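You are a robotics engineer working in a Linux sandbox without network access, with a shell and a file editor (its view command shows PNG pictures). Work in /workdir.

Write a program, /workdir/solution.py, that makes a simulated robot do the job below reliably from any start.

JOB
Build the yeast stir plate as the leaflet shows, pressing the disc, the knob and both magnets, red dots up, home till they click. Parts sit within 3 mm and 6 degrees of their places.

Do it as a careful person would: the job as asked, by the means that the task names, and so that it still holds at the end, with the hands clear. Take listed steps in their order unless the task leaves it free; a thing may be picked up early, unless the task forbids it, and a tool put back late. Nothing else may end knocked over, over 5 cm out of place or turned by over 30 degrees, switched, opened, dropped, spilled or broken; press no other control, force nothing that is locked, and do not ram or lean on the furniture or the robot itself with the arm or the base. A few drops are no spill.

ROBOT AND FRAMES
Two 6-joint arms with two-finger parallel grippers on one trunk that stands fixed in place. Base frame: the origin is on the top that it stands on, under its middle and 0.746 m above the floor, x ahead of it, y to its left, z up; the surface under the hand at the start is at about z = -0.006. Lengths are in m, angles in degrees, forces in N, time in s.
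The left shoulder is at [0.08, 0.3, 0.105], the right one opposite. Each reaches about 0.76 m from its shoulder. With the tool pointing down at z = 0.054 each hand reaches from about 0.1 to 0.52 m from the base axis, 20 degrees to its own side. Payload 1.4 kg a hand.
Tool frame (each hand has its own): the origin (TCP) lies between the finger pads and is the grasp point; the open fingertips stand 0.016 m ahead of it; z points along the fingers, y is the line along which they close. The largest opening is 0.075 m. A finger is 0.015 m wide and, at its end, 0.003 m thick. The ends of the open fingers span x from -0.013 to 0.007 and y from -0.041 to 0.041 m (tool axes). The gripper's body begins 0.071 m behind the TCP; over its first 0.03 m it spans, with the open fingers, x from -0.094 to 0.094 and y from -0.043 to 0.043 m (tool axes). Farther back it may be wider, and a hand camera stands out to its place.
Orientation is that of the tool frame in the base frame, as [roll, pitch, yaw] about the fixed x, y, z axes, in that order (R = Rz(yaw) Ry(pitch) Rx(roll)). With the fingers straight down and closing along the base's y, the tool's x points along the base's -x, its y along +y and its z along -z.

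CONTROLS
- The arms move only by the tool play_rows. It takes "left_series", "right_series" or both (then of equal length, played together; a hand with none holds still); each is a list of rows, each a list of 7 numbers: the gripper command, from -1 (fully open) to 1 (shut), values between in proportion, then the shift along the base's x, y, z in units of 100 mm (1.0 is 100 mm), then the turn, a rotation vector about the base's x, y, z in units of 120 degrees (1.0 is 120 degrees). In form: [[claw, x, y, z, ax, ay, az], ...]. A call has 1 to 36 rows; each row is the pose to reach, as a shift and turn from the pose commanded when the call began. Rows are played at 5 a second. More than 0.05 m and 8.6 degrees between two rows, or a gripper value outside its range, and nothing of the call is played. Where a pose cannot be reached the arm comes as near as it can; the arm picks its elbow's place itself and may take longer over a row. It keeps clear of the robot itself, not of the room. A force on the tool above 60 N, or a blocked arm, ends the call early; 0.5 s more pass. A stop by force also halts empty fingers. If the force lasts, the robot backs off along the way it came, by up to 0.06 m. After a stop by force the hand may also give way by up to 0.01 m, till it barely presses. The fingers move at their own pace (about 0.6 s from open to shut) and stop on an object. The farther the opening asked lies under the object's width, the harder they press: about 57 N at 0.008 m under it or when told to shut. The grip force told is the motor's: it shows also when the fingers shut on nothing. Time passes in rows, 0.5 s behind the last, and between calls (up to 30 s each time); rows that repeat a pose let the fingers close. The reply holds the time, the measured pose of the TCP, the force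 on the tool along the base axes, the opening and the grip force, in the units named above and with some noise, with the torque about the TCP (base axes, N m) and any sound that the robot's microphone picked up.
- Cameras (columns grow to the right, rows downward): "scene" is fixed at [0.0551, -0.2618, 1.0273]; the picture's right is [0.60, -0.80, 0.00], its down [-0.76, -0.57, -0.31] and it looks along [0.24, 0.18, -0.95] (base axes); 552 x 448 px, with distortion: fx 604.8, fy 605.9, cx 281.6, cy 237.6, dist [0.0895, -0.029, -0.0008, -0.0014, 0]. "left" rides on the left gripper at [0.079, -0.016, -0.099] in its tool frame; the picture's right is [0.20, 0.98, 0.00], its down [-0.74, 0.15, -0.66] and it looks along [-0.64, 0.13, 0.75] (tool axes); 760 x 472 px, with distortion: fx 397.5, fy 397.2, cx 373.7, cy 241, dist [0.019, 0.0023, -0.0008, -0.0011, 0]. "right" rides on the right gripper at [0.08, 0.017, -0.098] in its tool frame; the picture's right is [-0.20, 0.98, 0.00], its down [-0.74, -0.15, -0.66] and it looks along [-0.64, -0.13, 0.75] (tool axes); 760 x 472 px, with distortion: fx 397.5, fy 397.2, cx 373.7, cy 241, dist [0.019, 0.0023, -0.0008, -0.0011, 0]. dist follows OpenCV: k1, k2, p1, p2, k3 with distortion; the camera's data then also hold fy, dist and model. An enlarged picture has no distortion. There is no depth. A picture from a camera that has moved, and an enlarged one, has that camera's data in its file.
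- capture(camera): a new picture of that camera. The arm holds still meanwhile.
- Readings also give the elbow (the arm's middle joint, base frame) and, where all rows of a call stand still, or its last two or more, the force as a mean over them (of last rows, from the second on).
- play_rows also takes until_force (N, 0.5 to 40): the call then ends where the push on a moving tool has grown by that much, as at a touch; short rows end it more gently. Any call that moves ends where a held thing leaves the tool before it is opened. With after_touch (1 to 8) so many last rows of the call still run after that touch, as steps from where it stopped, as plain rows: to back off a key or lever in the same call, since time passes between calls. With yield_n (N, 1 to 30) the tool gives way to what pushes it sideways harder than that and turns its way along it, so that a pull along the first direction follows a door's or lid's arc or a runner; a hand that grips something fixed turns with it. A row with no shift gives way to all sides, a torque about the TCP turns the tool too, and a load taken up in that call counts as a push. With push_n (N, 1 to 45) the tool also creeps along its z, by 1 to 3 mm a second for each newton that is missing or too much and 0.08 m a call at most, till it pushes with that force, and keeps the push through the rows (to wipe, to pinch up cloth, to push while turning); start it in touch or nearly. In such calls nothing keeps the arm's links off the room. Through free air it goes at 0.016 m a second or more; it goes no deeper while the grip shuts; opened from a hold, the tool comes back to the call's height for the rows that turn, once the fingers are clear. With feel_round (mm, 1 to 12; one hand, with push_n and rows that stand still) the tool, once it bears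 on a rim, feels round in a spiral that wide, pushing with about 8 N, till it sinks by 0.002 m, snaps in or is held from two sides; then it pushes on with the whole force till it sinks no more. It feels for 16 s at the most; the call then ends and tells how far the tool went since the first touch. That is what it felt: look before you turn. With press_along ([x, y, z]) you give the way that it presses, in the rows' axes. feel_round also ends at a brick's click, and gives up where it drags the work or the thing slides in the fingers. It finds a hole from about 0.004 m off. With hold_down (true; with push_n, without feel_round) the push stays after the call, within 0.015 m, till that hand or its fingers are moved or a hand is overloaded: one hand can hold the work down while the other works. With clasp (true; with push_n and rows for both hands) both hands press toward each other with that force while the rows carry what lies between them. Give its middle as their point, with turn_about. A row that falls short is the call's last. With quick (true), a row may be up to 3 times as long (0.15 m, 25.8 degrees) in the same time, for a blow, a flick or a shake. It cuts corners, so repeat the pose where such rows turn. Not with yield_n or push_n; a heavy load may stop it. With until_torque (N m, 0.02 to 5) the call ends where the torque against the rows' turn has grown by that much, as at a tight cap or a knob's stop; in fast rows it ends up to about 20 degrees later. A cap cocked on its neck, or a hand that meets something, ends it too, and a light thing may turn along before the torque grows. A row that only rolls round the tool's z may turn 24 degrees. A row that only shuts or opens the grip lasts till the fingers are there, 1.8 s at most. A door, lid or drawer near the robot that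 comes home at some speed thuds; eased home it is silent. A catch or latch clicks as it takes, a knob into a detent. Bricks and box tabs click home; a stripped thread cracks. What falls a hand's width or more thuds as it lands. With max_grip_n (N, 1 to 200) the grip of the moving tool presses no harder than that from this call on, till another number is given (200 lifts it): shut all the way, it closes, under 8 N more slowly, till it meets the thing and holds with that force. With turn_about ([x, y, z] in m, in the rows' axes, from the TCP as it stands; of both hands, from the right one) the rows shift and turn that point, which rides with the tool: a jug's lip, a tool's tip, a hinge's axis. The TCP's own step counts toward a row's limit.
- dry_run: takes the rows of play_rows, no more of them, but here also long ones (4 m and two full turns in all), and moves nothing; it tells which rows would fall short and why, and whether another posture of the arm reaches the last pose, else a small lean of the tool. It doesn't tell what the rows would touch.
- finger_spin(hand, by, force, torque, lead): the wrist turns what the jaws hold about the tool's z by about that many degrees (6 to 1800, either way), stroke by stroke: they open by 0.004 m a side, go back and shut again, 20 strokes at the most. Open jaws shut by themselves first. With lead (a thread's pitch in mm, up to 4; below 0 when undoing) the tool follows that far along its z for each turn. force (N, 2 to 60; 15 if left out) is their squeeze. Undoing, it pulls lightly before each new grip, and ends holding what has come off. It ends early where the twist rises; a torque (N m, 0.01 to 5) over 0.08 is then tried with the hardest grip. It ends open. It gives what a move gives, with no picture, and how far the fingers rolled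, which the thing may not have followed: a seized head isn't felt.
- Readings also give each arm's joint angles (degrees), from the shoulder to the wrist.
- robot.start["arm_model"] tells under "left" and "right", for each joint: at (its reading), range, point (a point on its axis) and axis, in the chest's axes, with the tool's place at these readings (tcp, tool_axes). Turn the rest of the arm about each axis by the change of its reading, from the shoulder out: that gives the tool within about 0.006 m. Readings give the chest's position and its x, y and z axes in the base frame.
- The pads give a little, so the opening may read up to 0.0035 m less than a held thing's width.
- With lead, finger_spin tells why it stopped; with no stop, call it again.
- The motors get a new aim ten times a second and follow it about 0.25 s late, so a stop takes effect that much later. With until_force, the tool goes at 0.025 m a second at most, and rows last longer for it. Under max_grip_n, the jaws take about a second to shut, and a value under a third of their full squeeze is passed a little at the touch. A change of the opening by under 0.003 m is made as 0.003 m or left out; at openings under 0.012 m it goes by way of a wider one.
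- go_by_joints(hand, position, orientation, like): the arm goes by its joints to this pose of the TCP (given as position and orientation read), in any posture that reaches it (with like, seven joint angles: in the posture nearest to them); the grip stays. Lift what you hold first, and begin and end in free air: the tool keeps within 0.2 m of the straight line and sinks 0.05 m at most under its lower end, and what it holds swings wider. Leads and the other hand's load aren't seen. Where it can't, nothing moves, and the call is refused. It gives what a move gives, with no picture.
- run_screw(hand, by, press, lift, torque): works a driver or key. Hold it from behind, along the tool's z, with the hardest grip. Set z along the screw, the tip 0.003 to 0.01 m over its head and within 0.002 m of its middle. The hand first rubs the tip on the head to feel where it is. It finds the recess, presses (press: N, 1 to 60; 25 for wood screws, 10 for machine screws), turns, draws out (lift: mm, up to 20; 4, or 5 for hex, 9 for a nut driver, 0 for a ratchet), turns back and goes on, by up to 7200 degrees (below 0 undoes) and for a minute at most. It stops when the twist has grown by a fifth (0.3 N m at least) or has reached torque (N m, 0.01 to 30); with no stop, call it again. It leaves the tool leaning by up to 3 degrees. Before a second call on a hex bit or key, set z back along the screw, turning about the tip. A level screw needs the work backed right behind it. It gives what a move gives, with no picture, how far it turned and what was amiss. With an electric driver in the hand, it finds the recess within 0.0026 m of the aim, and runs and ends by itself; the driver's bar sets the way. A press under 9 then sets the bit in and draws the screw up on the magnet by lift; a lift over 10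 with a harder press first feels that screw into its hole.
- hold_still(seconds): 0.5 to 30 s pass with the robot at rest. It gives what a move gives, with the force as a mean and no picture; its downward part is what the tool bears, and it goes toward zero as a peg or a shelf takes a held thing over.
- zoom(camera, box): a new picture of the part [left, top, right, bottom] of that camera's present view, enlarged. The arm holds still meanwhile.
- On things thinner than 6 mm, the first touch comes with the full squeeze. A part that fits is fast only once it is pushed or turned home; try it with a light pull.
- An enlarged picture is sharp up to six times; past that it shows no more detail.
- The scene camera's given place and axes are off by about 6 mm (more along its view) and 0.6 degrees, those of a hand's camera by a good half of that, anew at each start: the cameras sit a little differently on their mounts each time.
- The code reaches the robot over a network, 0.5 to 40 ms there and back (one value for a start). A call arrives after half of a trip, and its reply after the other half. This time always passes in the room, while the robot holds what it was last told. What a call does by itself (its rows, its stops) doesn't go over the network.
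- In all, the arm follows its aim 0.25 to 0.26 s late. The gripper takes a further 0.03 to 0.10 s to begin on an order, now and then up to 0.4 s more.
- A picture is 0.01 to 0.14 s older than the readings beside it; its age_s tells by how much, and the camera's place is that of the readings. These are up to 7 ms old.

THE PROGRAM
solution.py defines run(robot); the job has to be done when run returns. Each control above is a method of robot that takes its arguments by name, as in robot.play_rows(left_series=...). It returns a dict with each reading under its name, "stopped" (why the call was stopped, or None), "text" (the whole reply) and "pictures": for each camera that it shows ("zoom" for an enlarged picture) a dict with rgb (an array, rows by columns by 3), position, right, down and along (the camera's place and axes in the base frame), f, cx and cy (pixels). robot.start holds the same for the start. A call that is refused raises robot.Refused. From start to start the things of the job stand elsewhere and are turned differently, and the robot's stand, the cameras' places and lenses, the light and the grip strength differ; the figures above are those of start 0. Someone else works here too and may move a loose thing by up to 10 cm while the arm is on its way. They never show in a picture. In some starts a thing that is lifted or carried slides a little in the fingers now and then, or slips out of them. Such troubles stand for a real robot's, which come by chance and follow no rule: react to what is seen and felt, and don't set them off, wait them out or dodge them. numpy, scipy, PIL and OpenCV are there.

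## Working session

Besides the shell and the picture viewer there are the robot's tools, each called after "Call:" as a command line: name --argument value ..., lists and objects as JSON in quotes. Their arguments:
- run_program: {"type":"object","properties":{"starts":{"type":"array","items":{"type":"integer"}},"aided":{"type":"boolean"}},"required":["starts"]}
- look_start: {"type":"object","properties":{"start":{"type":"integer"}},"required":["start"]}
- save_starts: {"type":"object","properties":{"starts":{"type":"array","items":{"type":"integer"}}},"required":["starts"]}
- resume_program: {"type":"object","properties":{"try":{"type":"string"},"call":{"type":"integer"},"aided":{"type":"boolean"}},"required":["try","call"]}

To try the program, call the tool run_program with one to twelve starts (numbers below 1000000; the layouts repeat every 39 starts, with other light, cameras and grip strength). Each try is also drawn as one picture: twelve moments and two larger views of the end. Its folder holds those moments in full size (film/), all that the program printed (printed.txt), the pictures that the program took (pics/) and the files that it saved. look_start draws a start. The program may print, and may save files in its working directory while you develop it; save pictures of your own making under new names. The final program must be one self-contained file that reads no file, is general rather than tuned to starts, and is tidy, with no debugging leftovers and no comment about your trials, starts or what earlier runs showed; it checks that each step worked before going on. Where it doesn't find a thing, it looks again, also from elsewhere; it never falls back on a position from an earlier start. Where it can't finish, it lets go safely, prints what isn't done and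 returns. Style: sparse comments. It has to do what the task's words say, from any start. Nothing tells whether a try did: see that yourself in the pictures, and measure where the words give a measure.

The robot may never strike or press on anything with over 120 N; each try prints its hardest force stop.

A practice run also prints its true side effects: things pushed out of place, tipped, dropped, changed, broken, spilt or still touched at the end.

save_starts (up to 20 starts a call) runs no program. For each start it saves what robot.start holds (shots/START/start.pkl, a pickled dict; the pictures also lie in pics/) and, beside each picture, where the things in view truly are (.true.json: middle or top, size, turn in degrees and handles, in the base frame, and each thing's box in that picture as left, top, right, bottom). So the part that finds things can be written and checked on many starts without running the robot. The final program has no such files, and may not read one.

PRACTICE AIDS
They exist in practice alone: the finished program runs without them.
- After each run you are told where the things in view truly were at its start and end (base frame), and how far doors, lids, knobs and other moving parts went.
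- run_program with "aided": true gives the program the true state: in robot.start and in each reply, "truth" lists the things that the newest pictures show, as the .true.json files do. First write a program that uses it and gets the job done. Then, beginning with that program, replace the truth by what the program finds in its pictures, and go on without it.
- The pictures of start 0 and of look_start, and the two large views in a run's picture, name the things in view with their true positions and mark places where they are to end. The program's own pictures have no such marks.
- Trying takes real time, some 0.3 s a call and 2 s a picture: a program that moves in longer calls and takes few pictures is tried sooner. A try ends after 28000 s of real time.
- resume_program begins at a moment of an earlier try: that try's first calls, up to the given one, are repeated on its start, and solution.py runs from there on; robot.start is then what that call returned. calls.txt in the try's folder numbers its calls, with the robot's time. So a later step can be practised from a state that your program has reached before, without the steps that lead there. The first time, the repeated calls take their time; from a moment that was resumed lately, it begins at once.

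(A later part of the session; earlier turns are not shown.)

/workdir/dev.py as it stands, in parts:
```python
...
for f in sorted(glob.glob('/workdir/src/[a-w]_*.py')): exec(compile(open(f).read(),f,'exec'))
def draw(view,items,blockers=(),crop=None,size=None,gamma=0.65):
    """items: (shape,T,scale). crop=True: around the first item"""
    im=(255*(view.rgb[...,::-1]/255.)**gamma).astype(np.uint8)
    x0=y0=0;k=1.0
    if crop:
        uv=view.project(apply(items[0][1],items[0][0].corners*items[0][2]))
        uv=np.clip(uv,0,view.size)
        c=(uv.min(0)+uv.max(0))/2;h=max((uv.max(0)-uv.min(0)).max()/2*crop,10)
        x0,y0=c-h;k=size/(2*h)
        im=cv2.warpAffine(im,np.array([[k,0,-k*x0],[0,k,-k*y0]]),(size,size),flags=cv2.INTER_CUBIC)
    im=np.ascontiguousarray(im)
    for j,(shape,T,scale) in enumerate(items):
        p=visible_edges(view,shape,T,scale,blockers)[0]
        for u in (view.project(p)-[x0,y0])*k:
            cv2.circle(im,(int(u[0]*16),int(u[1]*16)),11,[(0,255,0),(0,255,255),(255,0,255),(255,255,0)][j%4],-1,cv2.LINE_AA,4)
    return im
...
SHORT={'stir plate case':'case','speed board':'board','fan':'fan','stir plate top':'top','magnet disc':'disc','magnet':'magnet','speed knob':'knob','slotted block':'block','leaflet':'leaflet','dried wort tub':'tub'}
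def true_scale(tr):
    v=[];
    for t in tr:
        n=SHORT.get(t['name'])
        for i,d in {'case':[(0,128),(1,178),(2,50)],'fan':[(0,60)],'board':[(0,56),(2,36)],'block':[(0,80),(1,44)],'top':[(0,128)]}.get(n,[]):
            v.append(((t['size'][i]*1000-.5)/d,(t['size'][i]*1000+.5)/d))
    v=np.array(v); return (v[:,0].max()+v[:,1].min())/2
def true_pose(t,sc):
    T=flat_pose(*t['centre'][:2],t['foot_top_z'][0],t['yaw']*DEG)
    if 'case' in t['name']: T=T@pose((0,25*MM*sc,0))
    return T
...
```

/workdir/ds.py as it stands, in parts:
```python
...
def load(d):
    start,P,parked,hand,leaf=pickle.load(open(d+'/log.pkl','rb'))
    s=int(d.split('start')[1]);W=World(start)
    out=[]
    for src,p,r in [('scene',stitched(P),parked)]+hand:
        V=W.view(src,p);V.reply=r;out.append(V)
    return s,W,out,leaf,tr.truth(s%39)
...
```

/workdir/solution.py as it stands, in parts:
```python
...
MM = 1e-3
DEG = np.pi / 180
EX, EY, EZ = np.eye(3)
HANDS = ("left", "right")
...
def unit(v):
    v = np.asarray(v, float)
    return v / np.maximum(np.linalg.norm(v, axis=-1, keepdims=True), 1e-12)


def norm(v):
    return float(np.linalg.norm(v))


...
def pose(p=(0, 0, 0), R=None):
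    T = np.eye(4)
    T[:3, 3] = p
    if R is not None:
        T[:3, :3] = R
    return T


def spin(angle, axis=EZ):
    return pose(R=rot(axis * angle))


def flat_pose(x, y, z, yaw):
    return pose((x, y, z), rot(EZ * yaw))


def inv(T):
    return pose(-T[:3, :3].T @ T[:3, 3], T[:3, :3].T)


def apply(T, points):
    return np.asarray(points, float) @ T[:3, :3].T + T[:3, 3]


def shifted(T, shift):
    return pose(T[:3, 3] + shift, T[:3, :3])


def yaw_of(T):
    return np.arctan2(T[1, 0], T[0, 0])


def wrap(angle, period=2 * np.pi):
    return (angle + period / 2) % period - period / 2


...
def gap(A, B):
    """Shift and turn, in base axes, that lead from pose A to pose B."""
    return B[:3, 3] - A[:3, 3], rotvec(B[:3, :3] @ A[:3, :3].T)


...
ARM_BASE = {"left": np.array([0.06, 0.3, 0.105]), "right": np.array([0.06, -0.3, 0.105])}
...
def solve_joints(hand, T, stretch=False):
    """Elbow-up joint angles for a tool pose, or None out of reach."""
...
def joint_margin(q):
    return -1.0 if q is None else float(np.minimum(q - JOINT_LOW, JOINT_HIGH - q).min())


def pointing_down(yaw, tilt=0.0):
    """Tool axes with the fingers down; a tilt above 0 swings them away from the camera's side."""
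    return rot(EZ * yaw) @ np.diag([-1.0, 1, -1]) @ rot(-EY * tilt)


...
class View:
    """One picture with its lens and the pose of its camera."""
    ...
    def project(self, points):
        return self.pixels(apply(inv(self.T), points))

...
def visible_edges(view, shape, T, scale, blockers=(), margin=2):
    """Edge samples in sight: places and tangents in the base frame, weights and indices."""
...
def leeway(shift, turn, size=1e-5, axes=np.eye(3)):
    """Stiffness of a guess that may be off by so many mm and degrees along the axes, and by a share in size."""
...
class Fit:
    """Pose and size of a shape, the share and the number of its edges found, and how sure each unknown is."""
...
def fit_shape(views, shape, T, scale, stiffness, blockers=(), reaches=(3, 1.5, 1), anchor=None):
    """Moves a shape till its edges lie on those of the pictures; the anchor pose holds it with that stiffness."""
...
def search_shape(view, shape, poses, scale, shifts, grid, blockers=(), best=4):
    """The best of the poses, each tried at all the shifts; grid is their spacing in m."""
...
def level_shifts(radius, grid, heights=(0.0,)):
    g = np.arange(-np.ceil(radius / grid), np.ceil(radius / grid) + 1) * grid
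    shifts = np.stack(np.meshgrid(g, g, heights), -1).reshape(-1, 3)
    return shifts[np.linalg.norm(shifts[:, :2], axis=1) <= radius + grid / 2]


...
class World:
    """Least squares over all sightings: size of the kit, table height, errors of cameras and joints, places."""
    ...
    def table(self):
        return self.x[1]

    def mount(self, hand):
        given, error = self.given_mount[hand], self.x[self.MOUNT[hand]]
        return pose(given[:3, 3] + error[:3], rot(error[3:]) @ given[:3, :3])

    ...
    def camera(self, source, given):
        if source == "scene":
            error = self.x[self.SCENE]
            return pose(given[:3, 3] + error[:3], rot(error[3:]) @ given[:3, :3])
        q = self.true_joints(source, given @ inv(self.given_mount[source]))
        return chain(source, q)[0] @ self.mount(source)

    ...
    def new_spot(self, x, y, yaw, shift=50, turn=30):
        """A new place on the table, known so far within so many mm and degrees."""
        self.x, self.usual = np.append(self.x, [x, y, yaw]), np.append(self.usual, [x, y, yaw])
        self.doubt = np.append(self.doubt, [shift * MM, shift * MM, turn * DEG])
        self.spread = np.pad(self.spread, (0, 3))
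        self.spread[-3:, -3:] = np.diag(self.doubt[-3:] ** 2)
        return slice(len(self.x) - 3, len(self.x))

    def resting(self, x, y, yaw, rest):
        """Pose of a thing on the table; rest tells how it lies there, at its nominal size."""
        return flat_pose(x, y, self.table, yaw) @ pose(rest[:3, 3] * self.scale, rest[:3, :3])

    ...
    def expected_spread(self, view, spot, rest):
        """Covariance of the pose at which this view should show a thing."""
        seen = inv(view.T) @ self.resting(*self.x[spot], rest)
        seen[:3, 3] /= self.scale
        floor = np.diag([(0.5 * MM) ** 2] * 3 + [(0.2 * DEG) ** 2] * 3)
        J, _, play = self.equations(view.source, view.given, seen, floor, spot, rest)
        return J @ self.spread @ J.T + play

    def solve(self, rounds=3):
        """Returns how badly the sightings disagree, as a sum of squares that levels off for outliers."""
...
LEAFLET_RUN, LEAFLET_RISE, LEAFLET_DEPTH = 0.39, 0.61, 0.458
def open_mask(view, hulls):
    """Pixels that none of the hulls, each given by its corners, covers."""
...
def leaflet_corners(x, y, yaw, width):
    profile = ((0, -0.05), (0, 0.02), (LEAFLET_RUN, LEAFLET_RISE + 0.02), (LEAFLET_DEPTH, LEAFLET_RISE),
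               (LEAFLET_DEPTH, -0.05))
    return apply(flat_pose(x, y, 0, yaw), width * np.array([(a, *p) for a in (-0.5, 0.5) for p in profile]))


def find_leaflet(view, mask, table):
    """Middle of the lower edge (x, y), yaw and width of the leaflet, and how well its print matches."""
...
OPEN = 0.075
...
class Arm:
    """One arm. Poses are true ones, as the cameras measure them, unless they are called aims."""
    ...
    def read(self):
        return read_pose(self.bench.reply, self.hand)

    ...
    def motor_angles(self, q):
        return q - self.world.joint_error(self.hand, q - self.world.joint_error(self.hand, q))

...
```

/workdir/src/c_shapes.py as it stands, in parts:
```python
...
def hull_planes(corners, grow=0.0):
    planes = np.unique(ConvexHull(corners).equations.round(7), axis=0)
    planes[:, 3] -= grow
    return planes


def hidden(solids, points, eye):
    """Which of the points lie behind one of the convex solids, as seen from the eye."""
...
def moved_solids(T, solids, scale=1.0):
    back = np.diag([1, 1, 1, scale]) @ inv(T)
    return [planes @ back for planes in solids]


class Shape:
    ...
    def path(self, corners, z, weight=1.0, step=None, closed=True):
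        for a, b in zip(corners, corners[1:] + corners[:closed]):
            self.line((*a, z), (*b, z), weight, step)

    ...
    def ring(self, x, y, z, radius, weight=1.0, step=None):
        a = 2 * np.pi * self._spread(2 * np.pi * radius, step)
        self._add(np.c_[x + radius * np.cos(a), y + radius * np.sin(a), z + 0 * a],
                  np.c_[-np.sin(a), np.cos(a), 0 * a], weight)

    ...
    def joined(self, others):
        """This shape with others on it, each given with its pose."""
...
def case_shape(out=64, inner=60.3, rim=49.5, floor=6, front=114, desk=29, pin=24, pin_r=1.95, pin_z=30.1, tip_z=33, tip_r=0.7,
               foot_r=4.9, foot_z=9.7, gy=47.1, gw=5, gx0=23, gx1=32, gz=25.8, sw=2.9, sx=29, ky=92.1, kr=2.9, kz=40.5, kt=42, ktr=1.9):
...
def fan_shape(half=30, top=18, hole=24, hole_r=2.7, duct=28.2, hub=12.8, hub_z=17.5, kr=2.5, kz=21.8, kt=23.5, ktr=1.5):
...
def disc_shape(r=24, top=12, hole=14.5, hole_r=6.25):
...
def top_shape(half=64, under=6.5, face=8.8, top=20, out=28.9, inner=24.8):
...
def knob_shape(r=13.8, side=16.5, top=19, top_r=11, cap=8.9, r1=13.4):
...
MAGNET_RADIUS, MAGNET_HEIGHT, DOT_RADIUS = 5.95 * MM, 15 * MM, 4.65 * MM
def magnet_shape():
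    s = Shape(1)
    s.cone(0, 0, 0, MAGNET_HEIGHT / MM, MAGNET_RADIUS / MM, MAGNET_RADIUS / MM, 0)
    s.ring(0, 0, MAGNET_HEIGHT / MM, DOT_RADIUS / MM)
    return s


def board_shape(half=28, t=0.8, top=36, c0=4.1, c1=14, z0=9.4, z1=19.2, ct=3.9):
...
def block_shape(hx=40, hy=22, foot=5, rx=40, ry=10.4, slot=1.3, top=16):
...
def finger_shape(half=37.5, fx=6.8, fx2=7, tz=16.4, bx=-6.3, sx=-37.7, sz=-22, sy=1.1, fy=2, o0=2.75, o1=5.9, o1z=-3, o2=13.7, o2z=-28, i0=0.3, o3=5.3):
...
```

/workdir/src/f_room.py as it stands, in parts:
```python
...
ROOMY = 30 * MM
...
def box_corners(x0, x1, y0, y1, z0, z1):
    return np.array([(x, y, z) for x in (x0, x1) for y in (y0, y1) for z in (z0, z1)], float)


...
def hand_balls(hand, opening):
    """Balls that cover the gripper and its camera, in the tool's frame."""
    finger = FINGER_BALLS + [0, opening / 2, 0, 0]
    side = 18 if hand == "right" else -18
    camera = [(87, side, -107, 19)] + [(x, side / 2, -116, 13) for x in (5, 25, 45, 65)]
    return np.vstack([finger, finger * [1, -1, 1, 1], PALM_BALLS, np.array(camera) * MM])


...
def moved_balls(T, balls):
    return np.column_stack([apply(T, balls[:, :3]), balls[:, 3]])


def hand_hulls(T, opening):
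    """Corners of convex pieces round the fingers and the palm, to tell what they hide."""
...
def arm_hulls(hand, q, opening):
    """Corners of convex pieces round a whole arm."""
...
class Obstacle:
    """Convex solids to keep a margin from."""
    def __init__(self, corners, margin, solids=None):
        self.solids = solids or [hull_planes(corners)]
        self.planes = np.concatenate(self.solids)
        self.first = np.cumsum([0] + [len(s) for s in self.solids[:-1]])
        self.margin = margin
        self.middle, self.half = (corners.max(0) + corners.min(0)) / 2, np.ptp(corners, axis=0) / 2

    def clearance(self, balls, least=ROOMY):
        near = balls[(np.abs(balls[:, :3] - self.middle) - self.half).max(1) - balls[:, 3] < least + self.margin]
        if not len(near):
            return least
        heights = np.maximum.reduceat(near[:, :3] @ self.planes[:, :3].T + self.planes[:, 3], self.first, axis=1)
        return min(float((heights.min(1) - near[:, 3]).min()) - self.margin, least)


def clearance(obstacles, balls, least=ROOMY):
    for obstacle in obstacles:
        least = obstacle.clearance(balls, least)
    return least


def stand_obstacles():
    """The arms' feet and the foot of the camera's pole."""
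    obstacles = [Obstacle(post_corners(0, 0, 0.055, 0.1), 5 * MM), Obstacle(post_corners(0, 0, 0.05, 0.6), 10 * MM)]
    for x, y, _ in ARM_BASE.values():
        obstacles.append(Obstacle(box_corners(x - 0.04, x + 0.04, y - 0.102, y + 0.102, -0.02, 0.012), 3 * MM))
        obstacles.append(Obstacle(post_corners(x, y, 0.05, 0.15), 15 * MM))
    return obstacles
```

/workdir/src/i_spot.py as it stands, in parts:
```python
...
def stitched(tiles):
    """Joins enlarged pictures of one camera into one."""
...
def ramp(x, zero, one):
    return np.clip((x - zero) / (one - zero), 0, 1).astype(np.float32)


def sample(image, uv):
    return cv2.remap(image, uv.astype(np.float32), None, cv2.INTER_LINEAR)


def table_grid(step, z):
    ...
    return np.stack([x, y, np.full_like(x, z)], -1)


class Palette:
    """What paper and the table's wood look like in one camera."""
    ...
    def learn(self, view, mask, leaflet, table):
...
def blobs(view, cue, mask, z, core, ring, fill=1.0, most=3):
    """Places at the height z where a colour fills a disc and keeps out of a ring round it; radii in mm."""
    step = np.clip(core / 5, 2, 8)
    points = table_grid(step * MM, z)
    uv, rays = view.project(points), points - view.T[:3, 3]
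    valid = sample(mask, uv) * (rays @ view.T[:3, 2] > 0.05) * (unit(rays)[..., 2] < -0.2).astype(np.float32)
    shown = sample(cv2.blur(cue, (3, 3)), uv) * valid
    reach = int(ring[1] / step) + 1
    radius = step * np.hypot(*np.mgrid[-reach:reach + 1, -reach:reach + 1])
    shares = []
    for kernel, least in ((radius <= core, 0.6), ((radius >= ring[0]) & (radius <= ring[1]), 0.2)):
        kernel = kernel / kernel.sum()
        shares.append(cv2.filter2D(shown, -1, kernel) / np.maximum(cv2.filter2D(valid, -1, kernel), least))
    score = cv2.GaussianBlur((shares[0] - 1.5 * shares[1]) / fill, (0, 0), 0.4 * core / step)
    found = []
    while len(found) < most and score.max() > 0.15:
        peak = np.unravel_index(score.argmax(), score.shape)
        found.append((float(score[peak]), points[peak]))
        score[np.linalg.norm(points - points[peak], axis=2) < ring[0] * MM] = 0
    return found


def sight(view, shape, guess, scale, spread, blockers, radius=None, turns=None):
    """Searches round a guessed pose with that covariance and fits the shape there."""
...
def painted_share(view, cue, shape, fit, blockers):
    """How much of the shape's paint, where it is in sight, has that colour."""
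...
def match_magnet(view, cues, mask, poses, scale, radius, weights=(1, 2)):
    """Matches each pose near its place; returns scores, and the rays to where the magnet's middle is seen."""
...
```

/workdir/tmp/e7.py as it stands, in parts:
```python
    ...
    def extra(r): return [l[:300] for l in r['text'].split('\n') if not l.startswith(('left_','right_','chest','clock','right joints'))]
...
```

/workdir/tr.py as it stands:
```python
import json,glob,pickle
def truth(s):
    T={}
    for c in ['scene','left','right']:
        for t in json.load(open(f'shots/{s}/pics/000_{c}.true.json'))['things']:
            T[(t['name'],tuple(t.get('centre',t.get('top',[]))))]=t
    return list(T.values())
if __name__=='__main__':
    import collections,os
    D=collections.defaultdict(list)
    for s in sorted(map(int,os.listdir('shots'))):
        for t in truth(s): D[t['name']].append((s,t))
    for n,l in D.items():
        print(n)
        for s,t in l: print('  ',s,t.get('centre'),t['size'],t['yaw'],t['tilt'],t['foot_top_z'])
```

View /workdir/tmp/a.png

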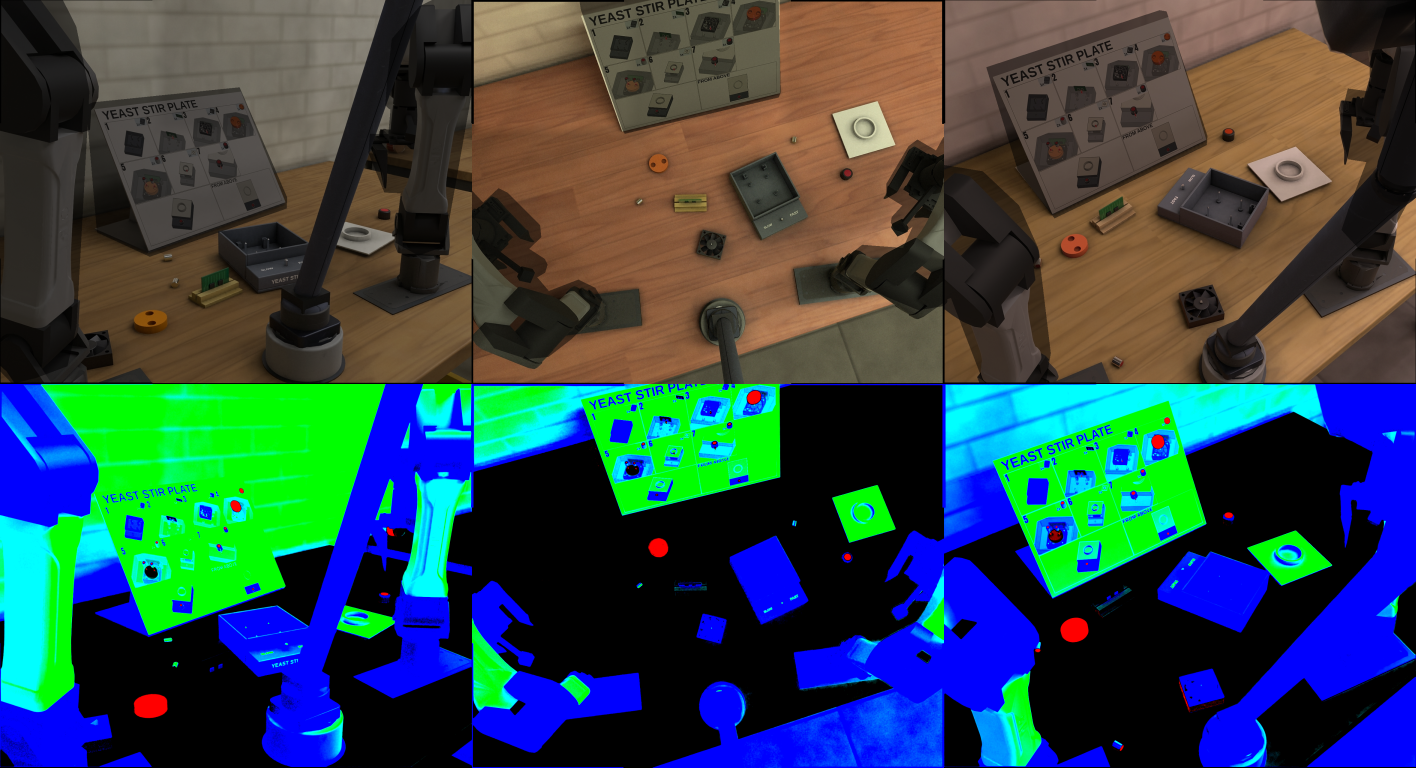

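```bash
cd /workdir && python - <<'E'
s=open('src/i_spot.py').read()
a=s.index("    shares = []\n");b=s.index("    found = []\n    while len(found)")
s=s[:a]+'''    disc, band = (kernel / kernel.sum() for kernel in (radius <= core, (radius >= ring[0]) & (radius <= ring[1])))
    inside = cv2.filter2D(shown, -1, disc) / np.maximum(cv2.filter2D(valid, -1, disc), 0.7) / fill
    around = cv2.filter2D(1.5 * shown / fill + 0.5 * (1 - valid), -1, band)
    score = cv2.GaussianBlur(inside - around, (0, 0), 0.4 * core / step)
'''+s[b:]
open('src/i_spot.py','w').write(s)
E
cat > src/j_bench.py <<'E'


# --------------------------------------------------------------- the bench

SHAPES = {"case": case_shape(), "top": top_shape(), "fan": fan_shape(), "block": block_shape(), "board": board_shape(),
          "disc": disc_shape(), "knob": knob_shape(), "magnet": magnet_shape()}

# colour and its height, radii of the coloured core and of a ring without it, share filled, turns to try, least score
Signs = namedtuple("Signs", "cue height core ring fill turns score")
SIGNS = {"case": Signs("slate", 25, 50, (125, 150), 1, range(0, 360, 6), 0.58),
         "top": Signs("white", 10, 45, (100, 120), 1, range(0, 90, 6), 0.6),
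         "fan": Signs("black", 12, 22, (52, 66), 1, range(0, 90, 10), 0.62),
         "block": Signs("green", 28, 22, (45, 60), 0.12, range(0, 180, 10), 0.55),
         "disc": Signs("orange", 10, 16, (34, 44), 1, range(0, 180, 20), 0.65),
         "knob": Signs("red", 19, 6, (14, 22), 1, range(1), 0.66)}

UPRIGHT = np.eye(4)
LYING = pose(EZ * MAGNET_RADIUS) @ spin(np.pi / 2, EX) @ pose(-EZ * MAGNET_HEIGHT / 2)
HEADLONG = pose(EZ * MAGNET_HEIGHT) @ spin(np.pi, EX)
IN_BLOCK = pose(EZ * 6 * MM)


def resized(T, scale):
    return pose(T[:3, 3] * scale, T[:3, :3])


class Thing:
    """Something of the kit: on a spot of the table, or carried by another thing or by an arm."""

    def __init__(self, world, kind):
        self.world, self.kind, self.shape = world, kind, SHAPES[kind]
        self.spot, self.rest = None, UPRIGHT
        self.carrier, self.offset = None, None
        self.missing, self.fitted = True, False

    @property
    def T(self):
        if isinstance(self.carrier, Arm):
            return self.carrier.T @ self.offset
        if self.carrier:
            return self.carrier.T @ resized(self.offset, self.world.scale)
        return self.world.resting(*self.world.x[self.spot], self.rest)

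    @property
    def root(self):
        return self.carrier.root if isinstance(self.carrier, Thing) else self

    @property
    def on_table(self):
        return self.root.spot is not None

    def stand(self, T, rest=UPRIGHT, shift=50, turn=30):
        flat = T @ inv(resized(rest, self.world.scale))
        self.spot, self.rest = self.world.new_spot(*flat[:2, 3], yaw_of(flat), shift, turn), rest
        self.carrier, self.missing = None, False

    def ride(self, carrier, offset):
        self.spot, self.carrier, self.offset, self.missing = None, carrier, offset, False

    def corners(self, T=None):
        return apply(self.T if T is None else T, self.shape.corners * self.world.scale)

    def middle(self):
        return apply(self.T, (self.shape.corners.max(0) + self.shape.corners.min(0)) * self.world.scale / 2)

    def balls(self, T=None):
        """Balls along its edges, in its carrier's frame or at the given pose."""
        edges = self.shape.samples[::1 + len(self.shape.samples) // 300, :3]
        points = np.vstack([edges, self.shape.corners[ConvexHull(self.shape.corners).vertices]]) * self.world.scale
        return np.column_stack([apply(self.offset if T is None else T, points), np.full(len(points), MM)])


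class Bench:
    """The robot, its cameras, and what they have shown of the table."""

    def __init__(self, robot):
        self.robot, self.reply, self.clicks = robot, robot.start, 0
        self.world = World(robot.start)
        self.arms = [Arm(self, hand) for hand in HANDS]
        self.things = [Thing(self.world, kind) for kind in (*SHAPES, "magnet")]
        self.case, self.top, self.fan, self.block, self.board, self.disc, self.knob, *self.magnets = self.things
        self.board.ride(self.block, IN_BLOCK)
        self.chip_votes, self.no_magnets, self.leaflet = 0.0, [], None
        self.stand = stand_obstacles()
        self.palettes = {source: Palette() for source in ("scene", *HANDS)}
        self.lenses = {source: View(robot.start["pictures"][source]) for source in self.palettes}

    def take(self, reply):
        self.reply = reply
        self.clicks += "click" in reply["text"]
        dbg_reply(reply)  #D
        return reply

    def riders(self, thing):
        """The things that sit on this one, with their poses in its frame."""
        direct = [(other, other.offset) for other in self.things if other.carrier is thing]
        return direct + [(upper, T @ offset) for other, T in direct for upper, offset in self.riders(other)]

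    def body(self, thing):
        return thing.shape.joined([(other.shape, T) for other, T in self.riders(thing)])

    def obstacles(self, arm=None, rough=False, without=()):
        x, y, yaw, width = self.leaflet
        wall = apply(flat_pose(x, y, 0, yaw), box_corners(-0.6, 0.6, width * LEAFLET_DEPTH, 1, -1, 1))
        found = self.stand + [Obstacle(leaflet_corners(*self.leaflet), 12 * MM), Obstacle(wall, 15 * MM)]
        for thing in self.things:
            if thing.on_table and thing not in without:
                solids = None if rough else moved_solids(thing.T, thing.shape.solids, self.world.scale)
                found.append(Obstacle(thing.corners(), 4 * MM if rough else MM, solids))
        if rough:
            found.append(Obstacle(box_corners(-2, 2, -2, 2, -1, self.world.table), 4 * MM))
            for other in self.arms:
                if other is not arm:
                    found += [Obstacle(hull, 5 * MM) for hull in arm_hulls(other.hand, other.joints, other.width)]
        return found

    # pictures

    def view(self, source, picture):
        """A picture with the hulls of the robot and a mask of the pixels that they leave free."""
        view = self.world.view(source, picture)
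        view.hulls = []
        for arm in self.arms:
            view.hulls += hand_hulls(arm.T, arm.width) if arm.hand == source else arm_hulls(arm.hand, arm.joints, arm.width)
        view.mask = open_mask(view, view.hulls)
        view.robot = [hull_planes(hull, 0.5 * MM) for hull in view.hulls]
        view.cues = None
        return view

    def cues(self, view):
        view.cues = view.cues or self.palettes[view.source].cues(view)
        return view.cues

    def overview(self, source):
        return self.view(source, self.robot.capture(camera=source)["pictures"][source])

    def close_up(self, arm, points, border=6 * MM):
        lens = self.lenses[arm.hand]
        lens.T = arm.T @ self.world.mount(arm.hand)
        uv = lens.project((points[:, None] + box_corners(-1, 1, -1, 1, 0, 0)[::2] * border).reshape(-1, 3))
        uv = np.clip(uv, 0, lens.size)
        half = lens.size / 2 * np.clip((np.ptp(uv, axis=0) / lens.size).max(), 1 / 5, 0.95)
        middle = np.clip((uv.min(0) + uv.max(0)) / 2, half, lens.size - half)
        box = [*(middle - half).tolist(), *(middle + half).tolist()]
        return self.view(arm.hand, self.robot.zoom(camera=arm.hand, box=box)["pictures"]["zoom"])

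    def mosaic(self):
        w, h = self.lenses["scene"].size.tolist()
        boxes = [[w * u, h * v, w * (u + 0.35), h * (v + 0.35)] for v in (0, 0.325, 0.65) for u in (0, 0.325, 0.65)]
        return self.view("scene", stitched([self.robot.zoom(camera="scene", box=box)["pictures"]["zoom"] for box in boxes]))

    def others(self, thing):
        own = [thing] + [other for other, _ in self.riders(thing)]
        return [other for other in self.things
                if other not in own and not other.root.missing and (other.on_table or other.root.carrier)]

    def blockers(self, view, thing):
        solids = view.robot + [hull_planes(leaflet_corners(*self.leaflet))]
        for other in self.others(thing):
            solids += moved_solids(other.T, other.shape.solids, self.world.scale)
        return solids

    def bare_mask(self, view, thing):
        """Pixels that show the table, unless this thing is there."""
        hulls = [leaflet_corners(*self.leaflet)] + [foot.corners for foot in self.stand if foot.corners[:, 2].max() < 0.2]
        return view.mask & open_mask(view, hulls + [other.corners() for other in self.others(thing)])

    # getting to know the cameras

    def learn_leaflet(self, view):
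        place, score = find_leaflet(view, view.mask, self.world.table)
        dbg("leaflet", place, score)  #D
        if score > 0.5:
            self.leaflet = place

    def learn_colours(self, view):
        self.palettes[view.source].learn(view, view.mask, leaflet_corners(*self.leaflet), self.world.table)

    def learn_mount(self, arm, view):
        """Finds out from the fingers in its picture how a hand's camera sits."""
        fingers, tool = finger_shape(arm.width / 2 / MM), arm.T
        shifts = level_shifts(10 * MM, MM, np.arange(-6, 7, 3) * MM) @ view.T[:3, :3].T
        fits = [fit_shape([view], fingers, T, 1, leeway(3, 0.35), anchor=tool)
                for T in [tool] + search_shape(view, fingers, [tool], 1, shifts, MM)]
        best = max(fits, key=lambda fit: fit.score)
        dbg("fingers", arm.hand, best.score, (inv(tool) @ best.T)[:3, 3] / MM)  #D
        if best.score > 0.65:
            self.note(view, best)
        return best.score > 0.65

    def note(self, view, fit, thing=None):
        self.world.note(view, fit, *((thing.spot, thing.rest) if thing else ()))
        self.world.solve()
        before, view.T = view.T, self.world.camera(view.source, view.given)
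        change = view.T @ inv(before)
        view.robot = moved_solids(change, view.robot)
        return view.T @ resized(inv(before) @ fit.T, self.world.scale / fit.scale)

    # finding things

    def share_in_sight(self, view, thing, T=None):
        T, shape = thing.T if T is None else T, thing.shape
        if view.focal[0] * MM < 0.6 * norm(T[:3, 3] - view.T[:3, 3]):
            return 0.0
        points = apply(T, np.vstack([shape.samples[::3, :3], shape.corners[::3]]) * self.world.scale)
        seen = view.inside(view.project(points), 4) & ((points - view.T[:3, 3]) @ view.T[:3, 2] > 0.03)
        return float((seen & ~hidden(self.blockers(view, thing), points, view.T[:3, 3])).mean())

    def convincing(self, view, thing, fit, blockers, count):
        signs = SIGNS[thing.kind]
        paint = painted_share(view, self.cues(view)[signs.cue], self.body(thing), fit, blockers)
        dbg_fit(self, view, thing, fit, blockers, paint)  #D
        return fit.score > signs.score and fit.count > count * len(thing.shape.samples) and paint > 0.35

    def confirm(self, view, thing):
        """Looks for a thing of the table where it should be; returns its pose as this view shows it, or None."""
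        spread = self.world.expected_spread(view, thing.spot, thing.rest)
        if thing.kind == "magnet":
            radius = float(np.clip(3 * np.sqrt(spread[0, 0] + spread[1, 1]), 8 * MM, 30 * MM))
            return self.sight_magnet(view, thing, thing.middle(), radius)
        blockers = self.blockers(view, thing)
        fit = sight(view, self.body(thing), thing.T, self.world.scale, spread, blockers)
        if not self.convincing(view, thing, fit, blockers, 0.1):
            return None
        misfit = np.concatenate(gap(thing.T, fit.T))
        if misfit @ np.linalg.solve(spread + np.linalg.inv(leeway(1, 1))[:6, :6], misfit) > 30:
            dbg("  shifted", thing.kind, misfit[:3] / MM, misfit[3:] / DEG)  #D
            thing.stand(fit.T)
        return self.accept(view, thing, fit)

    def accept(self, view, thing, fit):
        T = self.note(view, fit, thing)
        thing.missing = False
        if self.board.carrier is thing is self.block:
            self.read_chips(view, T)
        return T

    def chip_evidence(self, view, T):
        """Above 0 where the board at this pose shows its chips on the side where they belong."""
        board, total = self.board.shape, 0.0
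        spots = np.array(list(itertools.product((-12, -9, -6, 6, 9, 12), (-4.0,), (13, 15.5, 18)))) * MM
        for sign, side in ((1, T), (-1, T @ spin(np.pi))):
            eye = apply(inv(side), view.T[:3, 3]) / self.world.scale
            points = apply(side, spots[~hidden(board.solids, spots, eye)] * self.world.scale)
            uv = view.project(points[~hidden(self.blockers(view, self.board), points, view.T[:3, 3])])
            uv = uv[view.inside(uv)]
            if len(uv):
                dark = sample(self.cues(view)["black"] - self.cues(view)["green"], uv[None])
                total += sign * float(dark.sum()) / len(spots) * ramp(-unit(eye)[1], 0.15, 0.5)
        return total

    def read_chips(self, view, block_pose):
        evidence = self.chip_evidence(view, block_pose @ resized(self.board.offset, self.world.scale))
        dbg("  chips", evidence, self.chip_votes)  #D
        self.chip_votes += evidence
        if self.chip_votes < 0:
            self.chip_votes, self.board.offset = -self.chip_votes, self.board.offset @ spin(np.pi)

    def sight_magnet(self, view, magnet, middle, radius, least=0.55):
        """Tries all the ways in which a magnet can rest near that place."""
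        world = self.world
        rests = [(LYING, yaw) for yaw in np.radians(np.arange(0, 360, 10))] + [(UPRIGHT, 0), (HEADLONG, 0)]
        poses = [world.resting(*middle[:2], yaw, rest) for rest, yaw in rests]
        matches = match_magnet(view, self.cues(view), self.bare_mask(view, magnet), poses, world.scale, radius)
        scores = np.array([score for score, _ in matches])
        scores[-1] -= 0.1
        known = magnet.spot is not None and not magnet.missing
        k = int(np.argmax(scores + [0.03 * known * (T[:3, 2] @ (magnet.T[:3, 2] if known else EZ)) for T in poses]))
        (rest, yaw), ray = rests[k], matches[k][1]
        dbg_magnet(self, view, middle, scores, k, poses[k], ray)  #D
        if scores[k] < least:
            return None
        if rest is LYING:
            weights = np.maximum(scores[(k + np.arange(-3, 4)) % 36] - scores[k] + 0.04, 0)
            yaw += 10 * DEG * (weights @ np.arange(-3, 4)) / weights.sum()
        elif known:
            yaw = world.x[magnet.spot][2]
        height = apply(poses[k], EZ * world.scale * MAGNET_HEIGHT / 2)[2]
        place = view.T[:3, 3] + ray * (height - view.T[2, 3]) / ray[2]
        T = world.resting(*place[:2], yaw, rest)
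        if not known or rest is not magnet.rest or T[:3, 2] @ magnet.T[:3, 2] < 0.9 or norm(place - middle) > 5 * MM:
            magnet.stand(T, rest)
            magnet.dot_seen = False
        rival = scores[(k + 18) % 36] if rest is LYING else 0
        magnet.dot_seen |= scores[k] > max(rival + 0.08, 0.7)
        information = leeway(1000, 6 if rest is LYING else 100)
        information[:3, :3] += (np.eye(3) - np.outer(ray, ray)) / (0.7 * MM) ** 2
        return self.accept(view, magnet, Fit(T, world.scale, information=information))

    def discover(self, view, thing):
        """Looks for a thing all over the picture."""
        world, cues, mask = self.world, self.cues(view), self.bare_mask(view, thing)
        if thing.kind == "magnet":
            glint = np.maximum(cues["grey"], cues["red"])
            for score, place in blobs(view, glint, mask, world.table + 8 * MM, 5, (14, 22), 0.7, 6):
                a = np.arange(0, 2 * np.pi, 0.2)
                around = place + 17 * MM * np.c_[np.cos(a), np.sin(a)] @ view.T[:3, :2].T
                alone = sample(np.maximum(glint, cues["green"]), view.project(around)[None]).mean() < 0.2
                tried = any(norm(place - other) < 15 * MM for other in self.no_magnets)
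                if score > 0.5 and alone and not tried and self.sight_magnet(view, thing, place, 8 * MM, 0.62) is not None:
                    return
            return
        signs, shape, blockers = SIGNS[thing.kind], self.body(thing), self.blockers(view, thing)
        centre = (shape.corners.max(0) + shape.corners.min(0)) * [0.5, 0.5, 0]
        for _, place in blobs(view, cues[signs.cue], mask, world.table + signs.height * MM, *signs[2:5]):
            trial = copy.copy(world)
            spread = trial.expected_spread(view, trial.new_spot(*place[:2], 0, 50, 360), UPRIGHT)
            fit = sight(view, shape, flat_pose(*place[:2], world.table, 0), world.scale, spread, blockers,
                        (signs.core / 2 + 10) * MM + norm(centre) / 2, np.radians(signs.turns))
            if self.convincing(view, thing, fit, blockers, 0.2) and self.share_in_sight(view, thing, fit.T) > 0.6:
                thing.stand(fit.T)
                self.chip_votes *= thing is not self.block
                self.accept(view, thing, fit)
                return

    def loose(self):
        return [thing for thing in self.things if not thing.carrier and thing is not self.board]

    def register(self, view):
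        """Brings all that a wide picture shows into the books."""
        dbg("register", view.source)  #D
        self.learn_colours(view)
        for thing in self.loose():
            if thing.spot is not None and not thing.missing:
                share = self.share_in_sight(view, thing)
                if share > (0.95 if thing.kind == "magnet" else 0.55) and self.confirm(view, thing) is None and share > 0.9:
                    thing.missing = True
        for thing in self.loose():
            if thing.missing:
                self.discover(view, thing)
        dbg_state(self)  #D
E
python - <<'E'
s=open('/workdir/src/f_room.py').read()
s=s.replace("        self.margin = margin\n","        self.corners, self.margin = corners, margin\n")
open('/workdir/src/f_room.py','w').write(s)
E
cat > src/k_plan.py <<'E'


# ---------------------------------------------------------------- planning

HOVER = 45 * MM
PAD = np.array([0.5, 0, 11.4]) * MM

# G is the tool's pose in the thing's frame; wide is the opening on the way down
Grip = namedtuple("Grip", "G width wide cost")
Move = namedtuple("Move", "cost arm grip goal")

# where a part belongs on its parent (mm), how many ways round it fits, and how far above that it starts to enter
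Seat = namedtuple("Seat", "parent places ways entry clicks")
SEATS = {"board": Seat("case", [(0, 47.1, 6)], 1, 20, False),
         "fan": Seat("case", [(0, 0, 10)], 4, 23, False),
         "disc": Seat("fan", [(0, 0, 18)], 2, 5.5, True),
         "magnet": Seat("disc", [(-14.5, 0, 6), (14.5, 0, 6)], 1, 6, True),
         "top": Seat("case", [(0, 0, 43.5)], 4, 6.5, False),
         "knob": Seat("case", [(0, -92.1, 31)], 1, 11, True)}
ROUND = ("magnet", "knob")


def grip_at(point, yaw, tilt, width, slack=9, cost=0.0):
    """The grip whose fingertips reach down to the point (m); angles in degrees, slack in mm a side."""
    pad_height = (5 * np.cos(tilt * DEG) + 6.5 * abs(np.sin(tilt * DEG))) * MM
    G = pose(np.array(point) + pad_height * EZ, pointing_down(yaw * DEG, tilt * DEG)) @ pose(-PAD)
    return Grip(G, width, min(width + 2 * slack * MM, OPEN), cost + (9 - slack) / 5)


def grips(thing):
    s = thing.world.scale * MM
    tilts = [(tilt, abs(tilt) / 25) for tilt in (0, 12, -12, 24, -24, 35, 44)]
    if thing.rest is LYING:
        back = inv(resized(LYING, thing.world.scale))
        flat = [grip_at((0, 0, 1.5 * MM), yaw, tilt, 12 * s, slack, cost)
                for yaw in (90, -90) for tilt, cost in tilts for slack in (9, 4)]
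        return [grip._replace(G=back @ grip.G) for grip in flat]
    if thing.kind == "case":
        walls = [((-62.2, -15), 90), ((62.2, -15), 90), ((0, -62.2), 0), ((0, 62.2), 0)]
        return [grip_at(np.array([*place, 34]) * s, yaw + flip, tilt, 3.7 * s, 9, cost + (place[1] > 0))
                for place, yaw in walls for flip in (0, 180) for tilt, cost in tilts]
    tip, width, step = {"board": (25, 1.6, 180), "fan": (5, 60, 90), "disc": (3, 48, 15), "magnet": (8.5, 12, 15),
                        "top": (11.5, 57.8, 15), "knob": (5, 27.4, 15)}[thing.kind]
    return [grip_at((0, 0, tip * s), yaw, tilt, width * s, 9, cost) for yaw in range(0, 360, step) for tilt, cost in tilts]


def raising_grips(magnet):
    """Slanted grips on a lying magnet, from the side of its dot."""
    s, back = magnet.world.scale * MM, inv(resized(LYING, magnet.world.scale))
    flat = [grip_at((0, -along * s, 1.5 * MM), yaw, tilt, 12 * s, slack, cost) for slack in (9, 4)
            for yaw, tilt, along, cost in ((90, 44, 3, 0), (-90, -29, 1.5, 0.5))]
    return [grip._replace(G=back @ grip.G) for grip in flat]


def effort(arm, T, opening, obstacles, hover=HOVER):
    """How awkward it is to come straight down to this tool pose; infinite where it can't be done."""
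    joints, margin = [], 1.0
    for height in (0, hover):
        q = solve_joints(arm.hand, shifted(T, height * EZ))
        if joint_margin(q) < -5 * DEG:
            return np.inf
        joints.append(q)
        margin = min(margin, joint_margin(arm.motor_angles(q)))
    gripper = moved_balls(T, hand_balls(arm.hand, opening))
    if margin < 2 * DEG or (gripper[:, 2] - gripper[:, 3]).min() < arm.world.table:
        return np.inf
    room = ROOMY
    for t in (0, 0.25, 1):
        room = min(room, arm.room(joints[0] + t * (joints[1] - joints[0]), opening, obstacles))
        if room < 0:
            return np.inf
    return float(ramp(np.array(margin), 14 * DEG, 0) + 1.5 * ramp(np.array(room), 8 * MM, 0))


def cheapest(moves, extra):
    """The move with the least cost once the extra cost is added, or None."""
    best = None
    for move in sorted(moves, key=lambda m: m.cost):
        if best and move.cost >= best.cost - 0.05:
            break
        cost = move.cost + extra(move)
        if cost < (best.cost if best else np.inf):
            best = move._replace(cost=cost)
    return best


def feasible(moves, extra):
    priced = (move._replace(cost=move.cost + extra(move)) for move in moves)
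    return [move for move in priced if np.isfinite(move.cost)]


class Planner:
    """Chooses arm, grip and, where no grip serves both ends of a move, a stop on the table."""

    def __init__(self, bench):
        self.bench, self.world = bench, bench.world
        self.random, self.jitter = np.random.default_rng(0), 0.0
        self.footing = [base[:2] for base in ARM_BASE.values()]

    def moves(self, some_grips, goal=None):
        return [Move(grip.cost + self.jitter * self.random.random(), arm, grip, goal)
                for arm in self.bench.arms for grip in some_grips]

    def taking(self, thing, T=None):
        """The cost of taking the thing at that pose, for each move."""
        T, obstacles = thing.T if T is None else T, self.bench.obstacles(without=[thing])
        return lambda move, at=T: effort(move.arm, at @ move.grip.G, move.grip.wide, obstacles)

    def parent(self, part):
        return getattr(self.bench, SEATS[part.kind].parent)

    def seats(self, part):
        """The free poses at which the part belongs, in its parent's frame."""
        seat, parent = SEATS[part.kind], self.parent(part)
        taken = [other.offset[:3, 3] for other in self.bench.things if other.carrier is parent and other is not part]
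        square_up = -yaw_of(parent.offset) if part.kind == "disc" else 0
        return [pose(np.array(place) * MM) @ spin(square_up + 2 * np.pi * k / seat.ways)
                for place in seat.places for k in range(seat.ways)
                if all(norm(np.array(place) * MM - other) > 8 * MM for other in taken)]

    def seating(self, part, some_grips, case_pose=None):
        """The moves that can end with the part in its seat, with the case where it is or at another pose."""
        bench, scale = self.bench, self.world.scale
        base, obstacles = self.parent(part).T, bench.obstacles(without=[part])
        if case_pose is not None:
            base, body = case_pose @ inv(bench.case.T) @ base, bench.body(bench.case)
            obstacles = bench.obstacles(without=[part] + [t for t in bench.things if t.root is bench.case])
            obstacles.append(Obstacle(apply(case_pose, body.corners * scale), MM, moved_solids(case_pose, body.solids, scale)))
        hover = (SEATS[part.kind].entry + 25) * MM
        return feasible([move for seat in self.seats(part) for move in self.moves(some_grips, seat)], lambda move: effort(
            move.arm, base @ resized(move.goal, scale) @ move.grip.G, move.grip.width + 7 * MM, obstacles, hover))

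    def direct(self, part, endings):
        """The best move that takes the part from where it is to its seat."""
        if part.kind in ROUND:
            best = {}
            for move in sorted(endings, key=lambda m: -m.cost):
                best[move.arm, round(move.grip.G[2, 0], 2)] = move
            endings = [move._replace(grip=move.grip._replace(G=spin(a) @ move.grip.G), goal=move.goal @ spin(-a))
                       for move in best.values() for a in np.radians(np.arange(0, 360, 15))]
        return cheapest(endings, self.taking(part)), endings

    def stops(self, thing, rest, turns):
        """Free poses on the table for the thing, the nearest and roomiest first."""
        bench, here = self.bench, thing.middle()
        self.footing += [other.middle()[:2] for other in bench.things if other.on_table]
        edges = hull_planes(np.vstack([self.footing, leaflet_corners(*bench.leaflet)[:, :2]]))
        places = table_grid(0.02, 0)[5:30, 10:-10, :2].reshape(-1, 2) + self.random.random(2) * 0.02
        places = places[(places @ edges[:, :2].T + edges[:, 2]).max(1) < 0.02]
        obstacles = [Obstacle(o.corners, o.margin) for o in bench.obstacles(without=[thing] + [t for t, _ in bench.riders(thing)])]
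        radius = np.ptp(thing.shape.corners[:, :2], axis=0).min() / 2
        rooms = np.array([clearance(obstacles, np.array([[x, y, self.world.table + 5 * MM, radius]]), 0.07) for x, y in places])
        costs = 3 * np.linalg.norm(places - here[:2], axis=1) + ramp(rooms, 0.07, 0)
        now = self.world.x[thing.spot][2]
        order = sorted((cost + 0.3 * abs(wrap(turn)), *place, now + turn)
                       for cost, place, room in zip(costs, places, rooms) if room > 12 * MM for turn in turns)
        balls = thing.balls(np.eye(4))
        for cost, x, y, yaw in order:
            T = self.world.resting(x, y, yaw, rest)
            yield cost, T, lambda at=T: clearance(obstacles, moved_balls(at, balls)) > 10 * MM

    def transfer(self, thing, some_grips, arms, sequel, rest=None, step=30):
        """The best move to a stop on the table within reach of one of the arms; sequel prices what follows there."""
        taking = self.taking(thing)
        starts = feasible(self.moves(some_grips), taking)
        if not starts:
            return None
        found, began = [], time.process_time()
        for cost, T, free in self.stops(thing, thing.rest if rest is None else rest, np.radians(np.arange(0, 360, step))):
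            spans = {arm: norm((T[:3, 3] - ARM_BASE[arm.hand])[:2]) for arm in self.bench.arms}
            if not any(0.17 < spans[arm] < 0.44 for arm in arms) or not any(spans[move.arm] < 0.6 for move in starts):
                continue
            move = free() and cheapest(starts, lambda m: taking(m, T))
            cost += move.cost + sequel(T) if move else np.inf
            if np.isfinite(cost):
                found.append(move._replace(cost=cost, goal=T))
            if len(found) >= 25 or time.process_time() - began > (5 if found else 40):
                break
        dbg("transfer", thing.kind, len(starts), len(found), time.process_time() - began)  #D
        return min(found, key=lambda m: m.cost, default=None)

    def price(self, moves, extra):
        best = cheapest(moves, extra)
        return best.cost if best else np.inf

    def handing_over(self, part, endings):
        taking = self.taking(part)
        return self.transfer(part, grips(part), {move.arm for move in endings},
                             lambda T: self.price(endings, lambda move: taking(move, T)))

    def raising(self, magnet, endings):
        """The move that leaves a lying magnet nearly upright, or else one to where that can be done."""
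        lean = 17 * DEG
        leaning = pose(EZ * 5.2 * MM * np.sin(lean)) @ spin(lean, EX)
        taking, slanted = self.taking(magnet), raising_grips(magnet)

        def afterwards(T):
            return min(self.price(endings, lambda move: taking(move, pose(T[:3, 3] * [1, 1, 0] + self.world.table * EZ))), 3)

        for arms in ({move.arm for move in endings}, self.bench.arms):
            move = self.transfer(magnet, slanted, arms, afterwards, leaning)
            if move:
                return move, UPRIGHT
        options = self.moves(slanted)
        return self.transfer(magnet, grips(magnet), self.bench.arms,
                             lambda T: self.price(options, lambda move: taking(move, T))), LYING

    def case_cost(self, T):
        """How awkward the case is to work in at this pose."""
        spans = np.array([np.linalg.norm(apply(T, [(0, 0, 0), (0, -0.092, 0)])[:, :2] - base[:2], axis=1)
                          for base in ARM_BASE.values()])
        strain = np.maximum(ramp(spans, np.array([0.41, 0.45]), np.array([0.47, 0.53])), ramp(spans, 0.19, 0.15)).max(1)
        return float(4 * strain.min() + 0.7 * strain.max())

    def shifting_case(self, part):
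        """The move that brings the case to where this part can be put in."""
        case, takes = self.bench.case, feasible(self.moves(grips(part)), self.taking(part))

        def afterwards(T):
            if part.kind != "board":
                return self.case_cost(T)
            endings = self.seating(part, [move.grip for move in takes], T)
            return self.case_cost(T) + min((end.cost + take.cost for end in endings for take in takes
                                            if end.arm is take.arm and end.grip is take.grip), default=np.inf)

        return self.transfer(case, grips(case), self.bench.arms, afterwards, step=20)
E
sed -i 's/    planes\[:, 3\] -= grow/    planes[:, -1] -= grow/' src/c_shapes.py
cat > src/x_dev.py <<'E'


import os, pickle, traceback
np.set_printoptions(precision=2, suppress=True, linewidth=200)
DBG = {"out": None, "n": 0, "truth": None, "clock": 0, "calls": 0, "pics": 0, "save": True}
SHORTN = {'stir plate case': 'case', 'speed board': 'board', 'fan': 'fan', 'stir plate top': 'top', 'magnet disc': 'disc', 'magnet': 'magnet', 'speed knob': 'knob', 'slotted block': 'block'}
def dbg(*a):
    if DBG["out"] is None: DBG["out"] = open("out.txt", "w")
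    print("%d|%.0f" % (DBG["calls"], DBG["clock"]), *[round(float(x), 3) if isinstance(x, (float, np.floating)) else x for x in a], file=DBG["out"], flush=True)
def dbg_reply(r):
    DBG["clock"] = r["clock"]
    x = [l[:260] for l in r['text'].split('\n') if not l.startswith(('left_', 'right_', 'left joints', 'right joints', 'chest', 'clock', 'stops so far', 'hardest'))]
    if x: dbg("  TEXT", x)
def dbg_draw(view, name, points, corners, size=420):
    if not DBG["save"]: return ""
    im = (255 * (view.rgb[..., ::-1] / 255.) ** 0.65).astype(np.uint8)
    uv = np.clip(view.project(corners), 0, view.size)
    c = (uv.min(0) + uv.max(0)) / 2; h = max(np.ptp(uv, axis=0).max() * 0.6, 10); k = size / (2 * h)
    im = cv2.warpAffine(im, np.array([[k, 0, -k * (c[0] - h)], [0, k, -k * (c[1] - h)]]), (size, size))
    for u in (view.project(points) - c + h) * k:
        cv2.circle(im, (int(u[0] * 16), int(u[1] * 16)), 10, (0, 255, 0), -1, cv2.LINE_AA, 4)
    DBG["n"] += 1
    cv2.imwrite("f%03d_%s.jpg" % (DBG["n"], name), im)
    return "f%03d" % DBG["n"]
def dbg_fit(bench, view, thing, fit, blockers, *more):
    shape = bench.body(thing)
    n = dbg_draw(view, thing.kind, visible_edges(view, shape, fit.T, fit.scale, blockers)[0], apply(fit.T, shape.corners * fit.scale))
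    dbg("  fit", n, thing.kind, "%.2f n%d" % (fit.score, fit.count), *more)
def dbg_magnet(bench, view, middle, scores, k, T, ray):
    m = apply(T, EZ * bench.world.scale * MAGNET_HEIGHT / 2)
    T = shifted(T, view.T[:3, 3] + ray * norm(m - view.T[:3, 3]) - m)
    n = dbg_draw(view, "magnet", apply(T, SHAPES["magnet"].corners * bench.world.scale), middle + box_corners(-1, 1, -1, 1, 0, 0) * 0.02, 260)
    dbg("  magnet", n, middle[:2], "k", k, "%.2f rival %.2f lying %.2f up %.2f" % (scores[k], scores[(k + 18) % 36], scores[:36].max(), scores[36]))
def true_T(t, sc):
    T = flat_pose(*t['centre'][:2], t['foot_top_z'][0], t['yaw'] * DEG)
    return T @ pose((0, 25 * MM * sc, 0)) if 'case' in t['name'] else T
def dbg_state(bench):
    o = []
    for t in bench.things:
        if not t.on_table: o.append(t.kind + ":-"); continue
        c = [x for x in DBG["truth"] or [] if SHORTN.get(x["name"]) == t.kind]
        if not c: o.append(t.kind + "?" * t.missing + "@%d,%d" % tuple(t.middle()[:2] / MM)); continue
        x = min(c, key=lambda x: norm(x["centre"] - t.middle()))
        per = {"fan": 90, "top": 90, "disc": 180, "block": 180, "knob": 1e-9}.get(t.kind, 360)
        o.append("%s%s(%.0f,%.0f,%.0f)" % (t.kind, "?" * t.missing, *(t.middle() - x["centre"])[:2] / MM, wrap(yaw_of(t.T) / DEG - x["yaw"], per)))
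    dbg("  state s=%.3f z=%.1f" % (bench.world.scale, bench.world.table / MM), *o)
def dbg_truth(bench, kind=None, fresh=True):
    if not DBG["truth"]: return
    if fresh: bench.robot.hold_still(seconds=0.5)
    c = [x for x in DBG["truth"] if "case" in x["name"]]
    if not c: return
    C = true_T(c[0], bench.world.scale); o = []
    for x in DBG["truth"]:
        k = SHORTN.get(x["name"]); p = apply(inv(C), x["centre"]) / bench.world.scale
        if k and k != "case" and (kind == k or kind is None) and norm(p[:2]) < 0.12:
            o.append("%s(%.1f,%.1f z%.1f yaw%.0f tilt%d)" % (k, *p[:2] / MM, (x["foot_top_z"][0] - C[2, 3]) / MM / bench.world.scale, wrap(x["yaw"] - c[0]["yaw"], 360), x["tilt"]))
    dbg("  TRUTH", *o)
class Spy:
    def __init__(s, r):
        s.r = r; s.start = r.start; s.Refused = r.Refused; DBG["truth"] = r.start.get("truth")
    def __getattr__(s, name):
        def call(**kw):
            out = getattr(s.r, name)(**kw); DBG["calls"] += 1
            if out.get("truth"): DBG["truth"] = out["truth"]
            return out
        return call
if "run" in globals():
    _run = run
    def run(robot):
        t = time.process_time()
        try: _run(Spy(robot))
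        except Exception:
            dbg(traceback.format_exc()); raise
        dbg("END cpu", time.process_time() - t)
E
cat > build.sh <<'E'
#!/bin/bash
# build.sh dev|final
cd /workdir
if [ "$1" = final ]; then cat src/[a-w]_*.py | grep -v '#D$' > solution.py; else cat src/[a-w]_*.py src/x_dev.py > solution.py; fi
python -m py_compile solution.py && wc -l solution.py
E
chmod +x build.sh
sed -i "s#^def draw#exec(compile(open('/workdir/src/x_dev.py').read(),'x_dev','exec')); DBG['out']=sys.stdout; DBG['save']=False\ndef draw#" dev.py
cat > tmp/p1.py <<'E'
import sys; sys.path.insert(0,'/workdir')
from dev import *
import tr
class R: pass
def setup(s):
    r=R();r.start=pickle.load(open(f'shots/{s}/start.pkl','rb'));B=Bench(r);T=tr.truth(s)+tr.truth(s+39);sc=true_scale(T);W=B.world
    W.x[0]=sc;W.x[1]=T[0]['foot_top_z'][0];seen=set();mi=0
    for t in T:
        k=SHORT.get(t['name']);key=(k,tuple(np.round(t['centre'],2)))
        if key in seen: continue
        seen.add(key)
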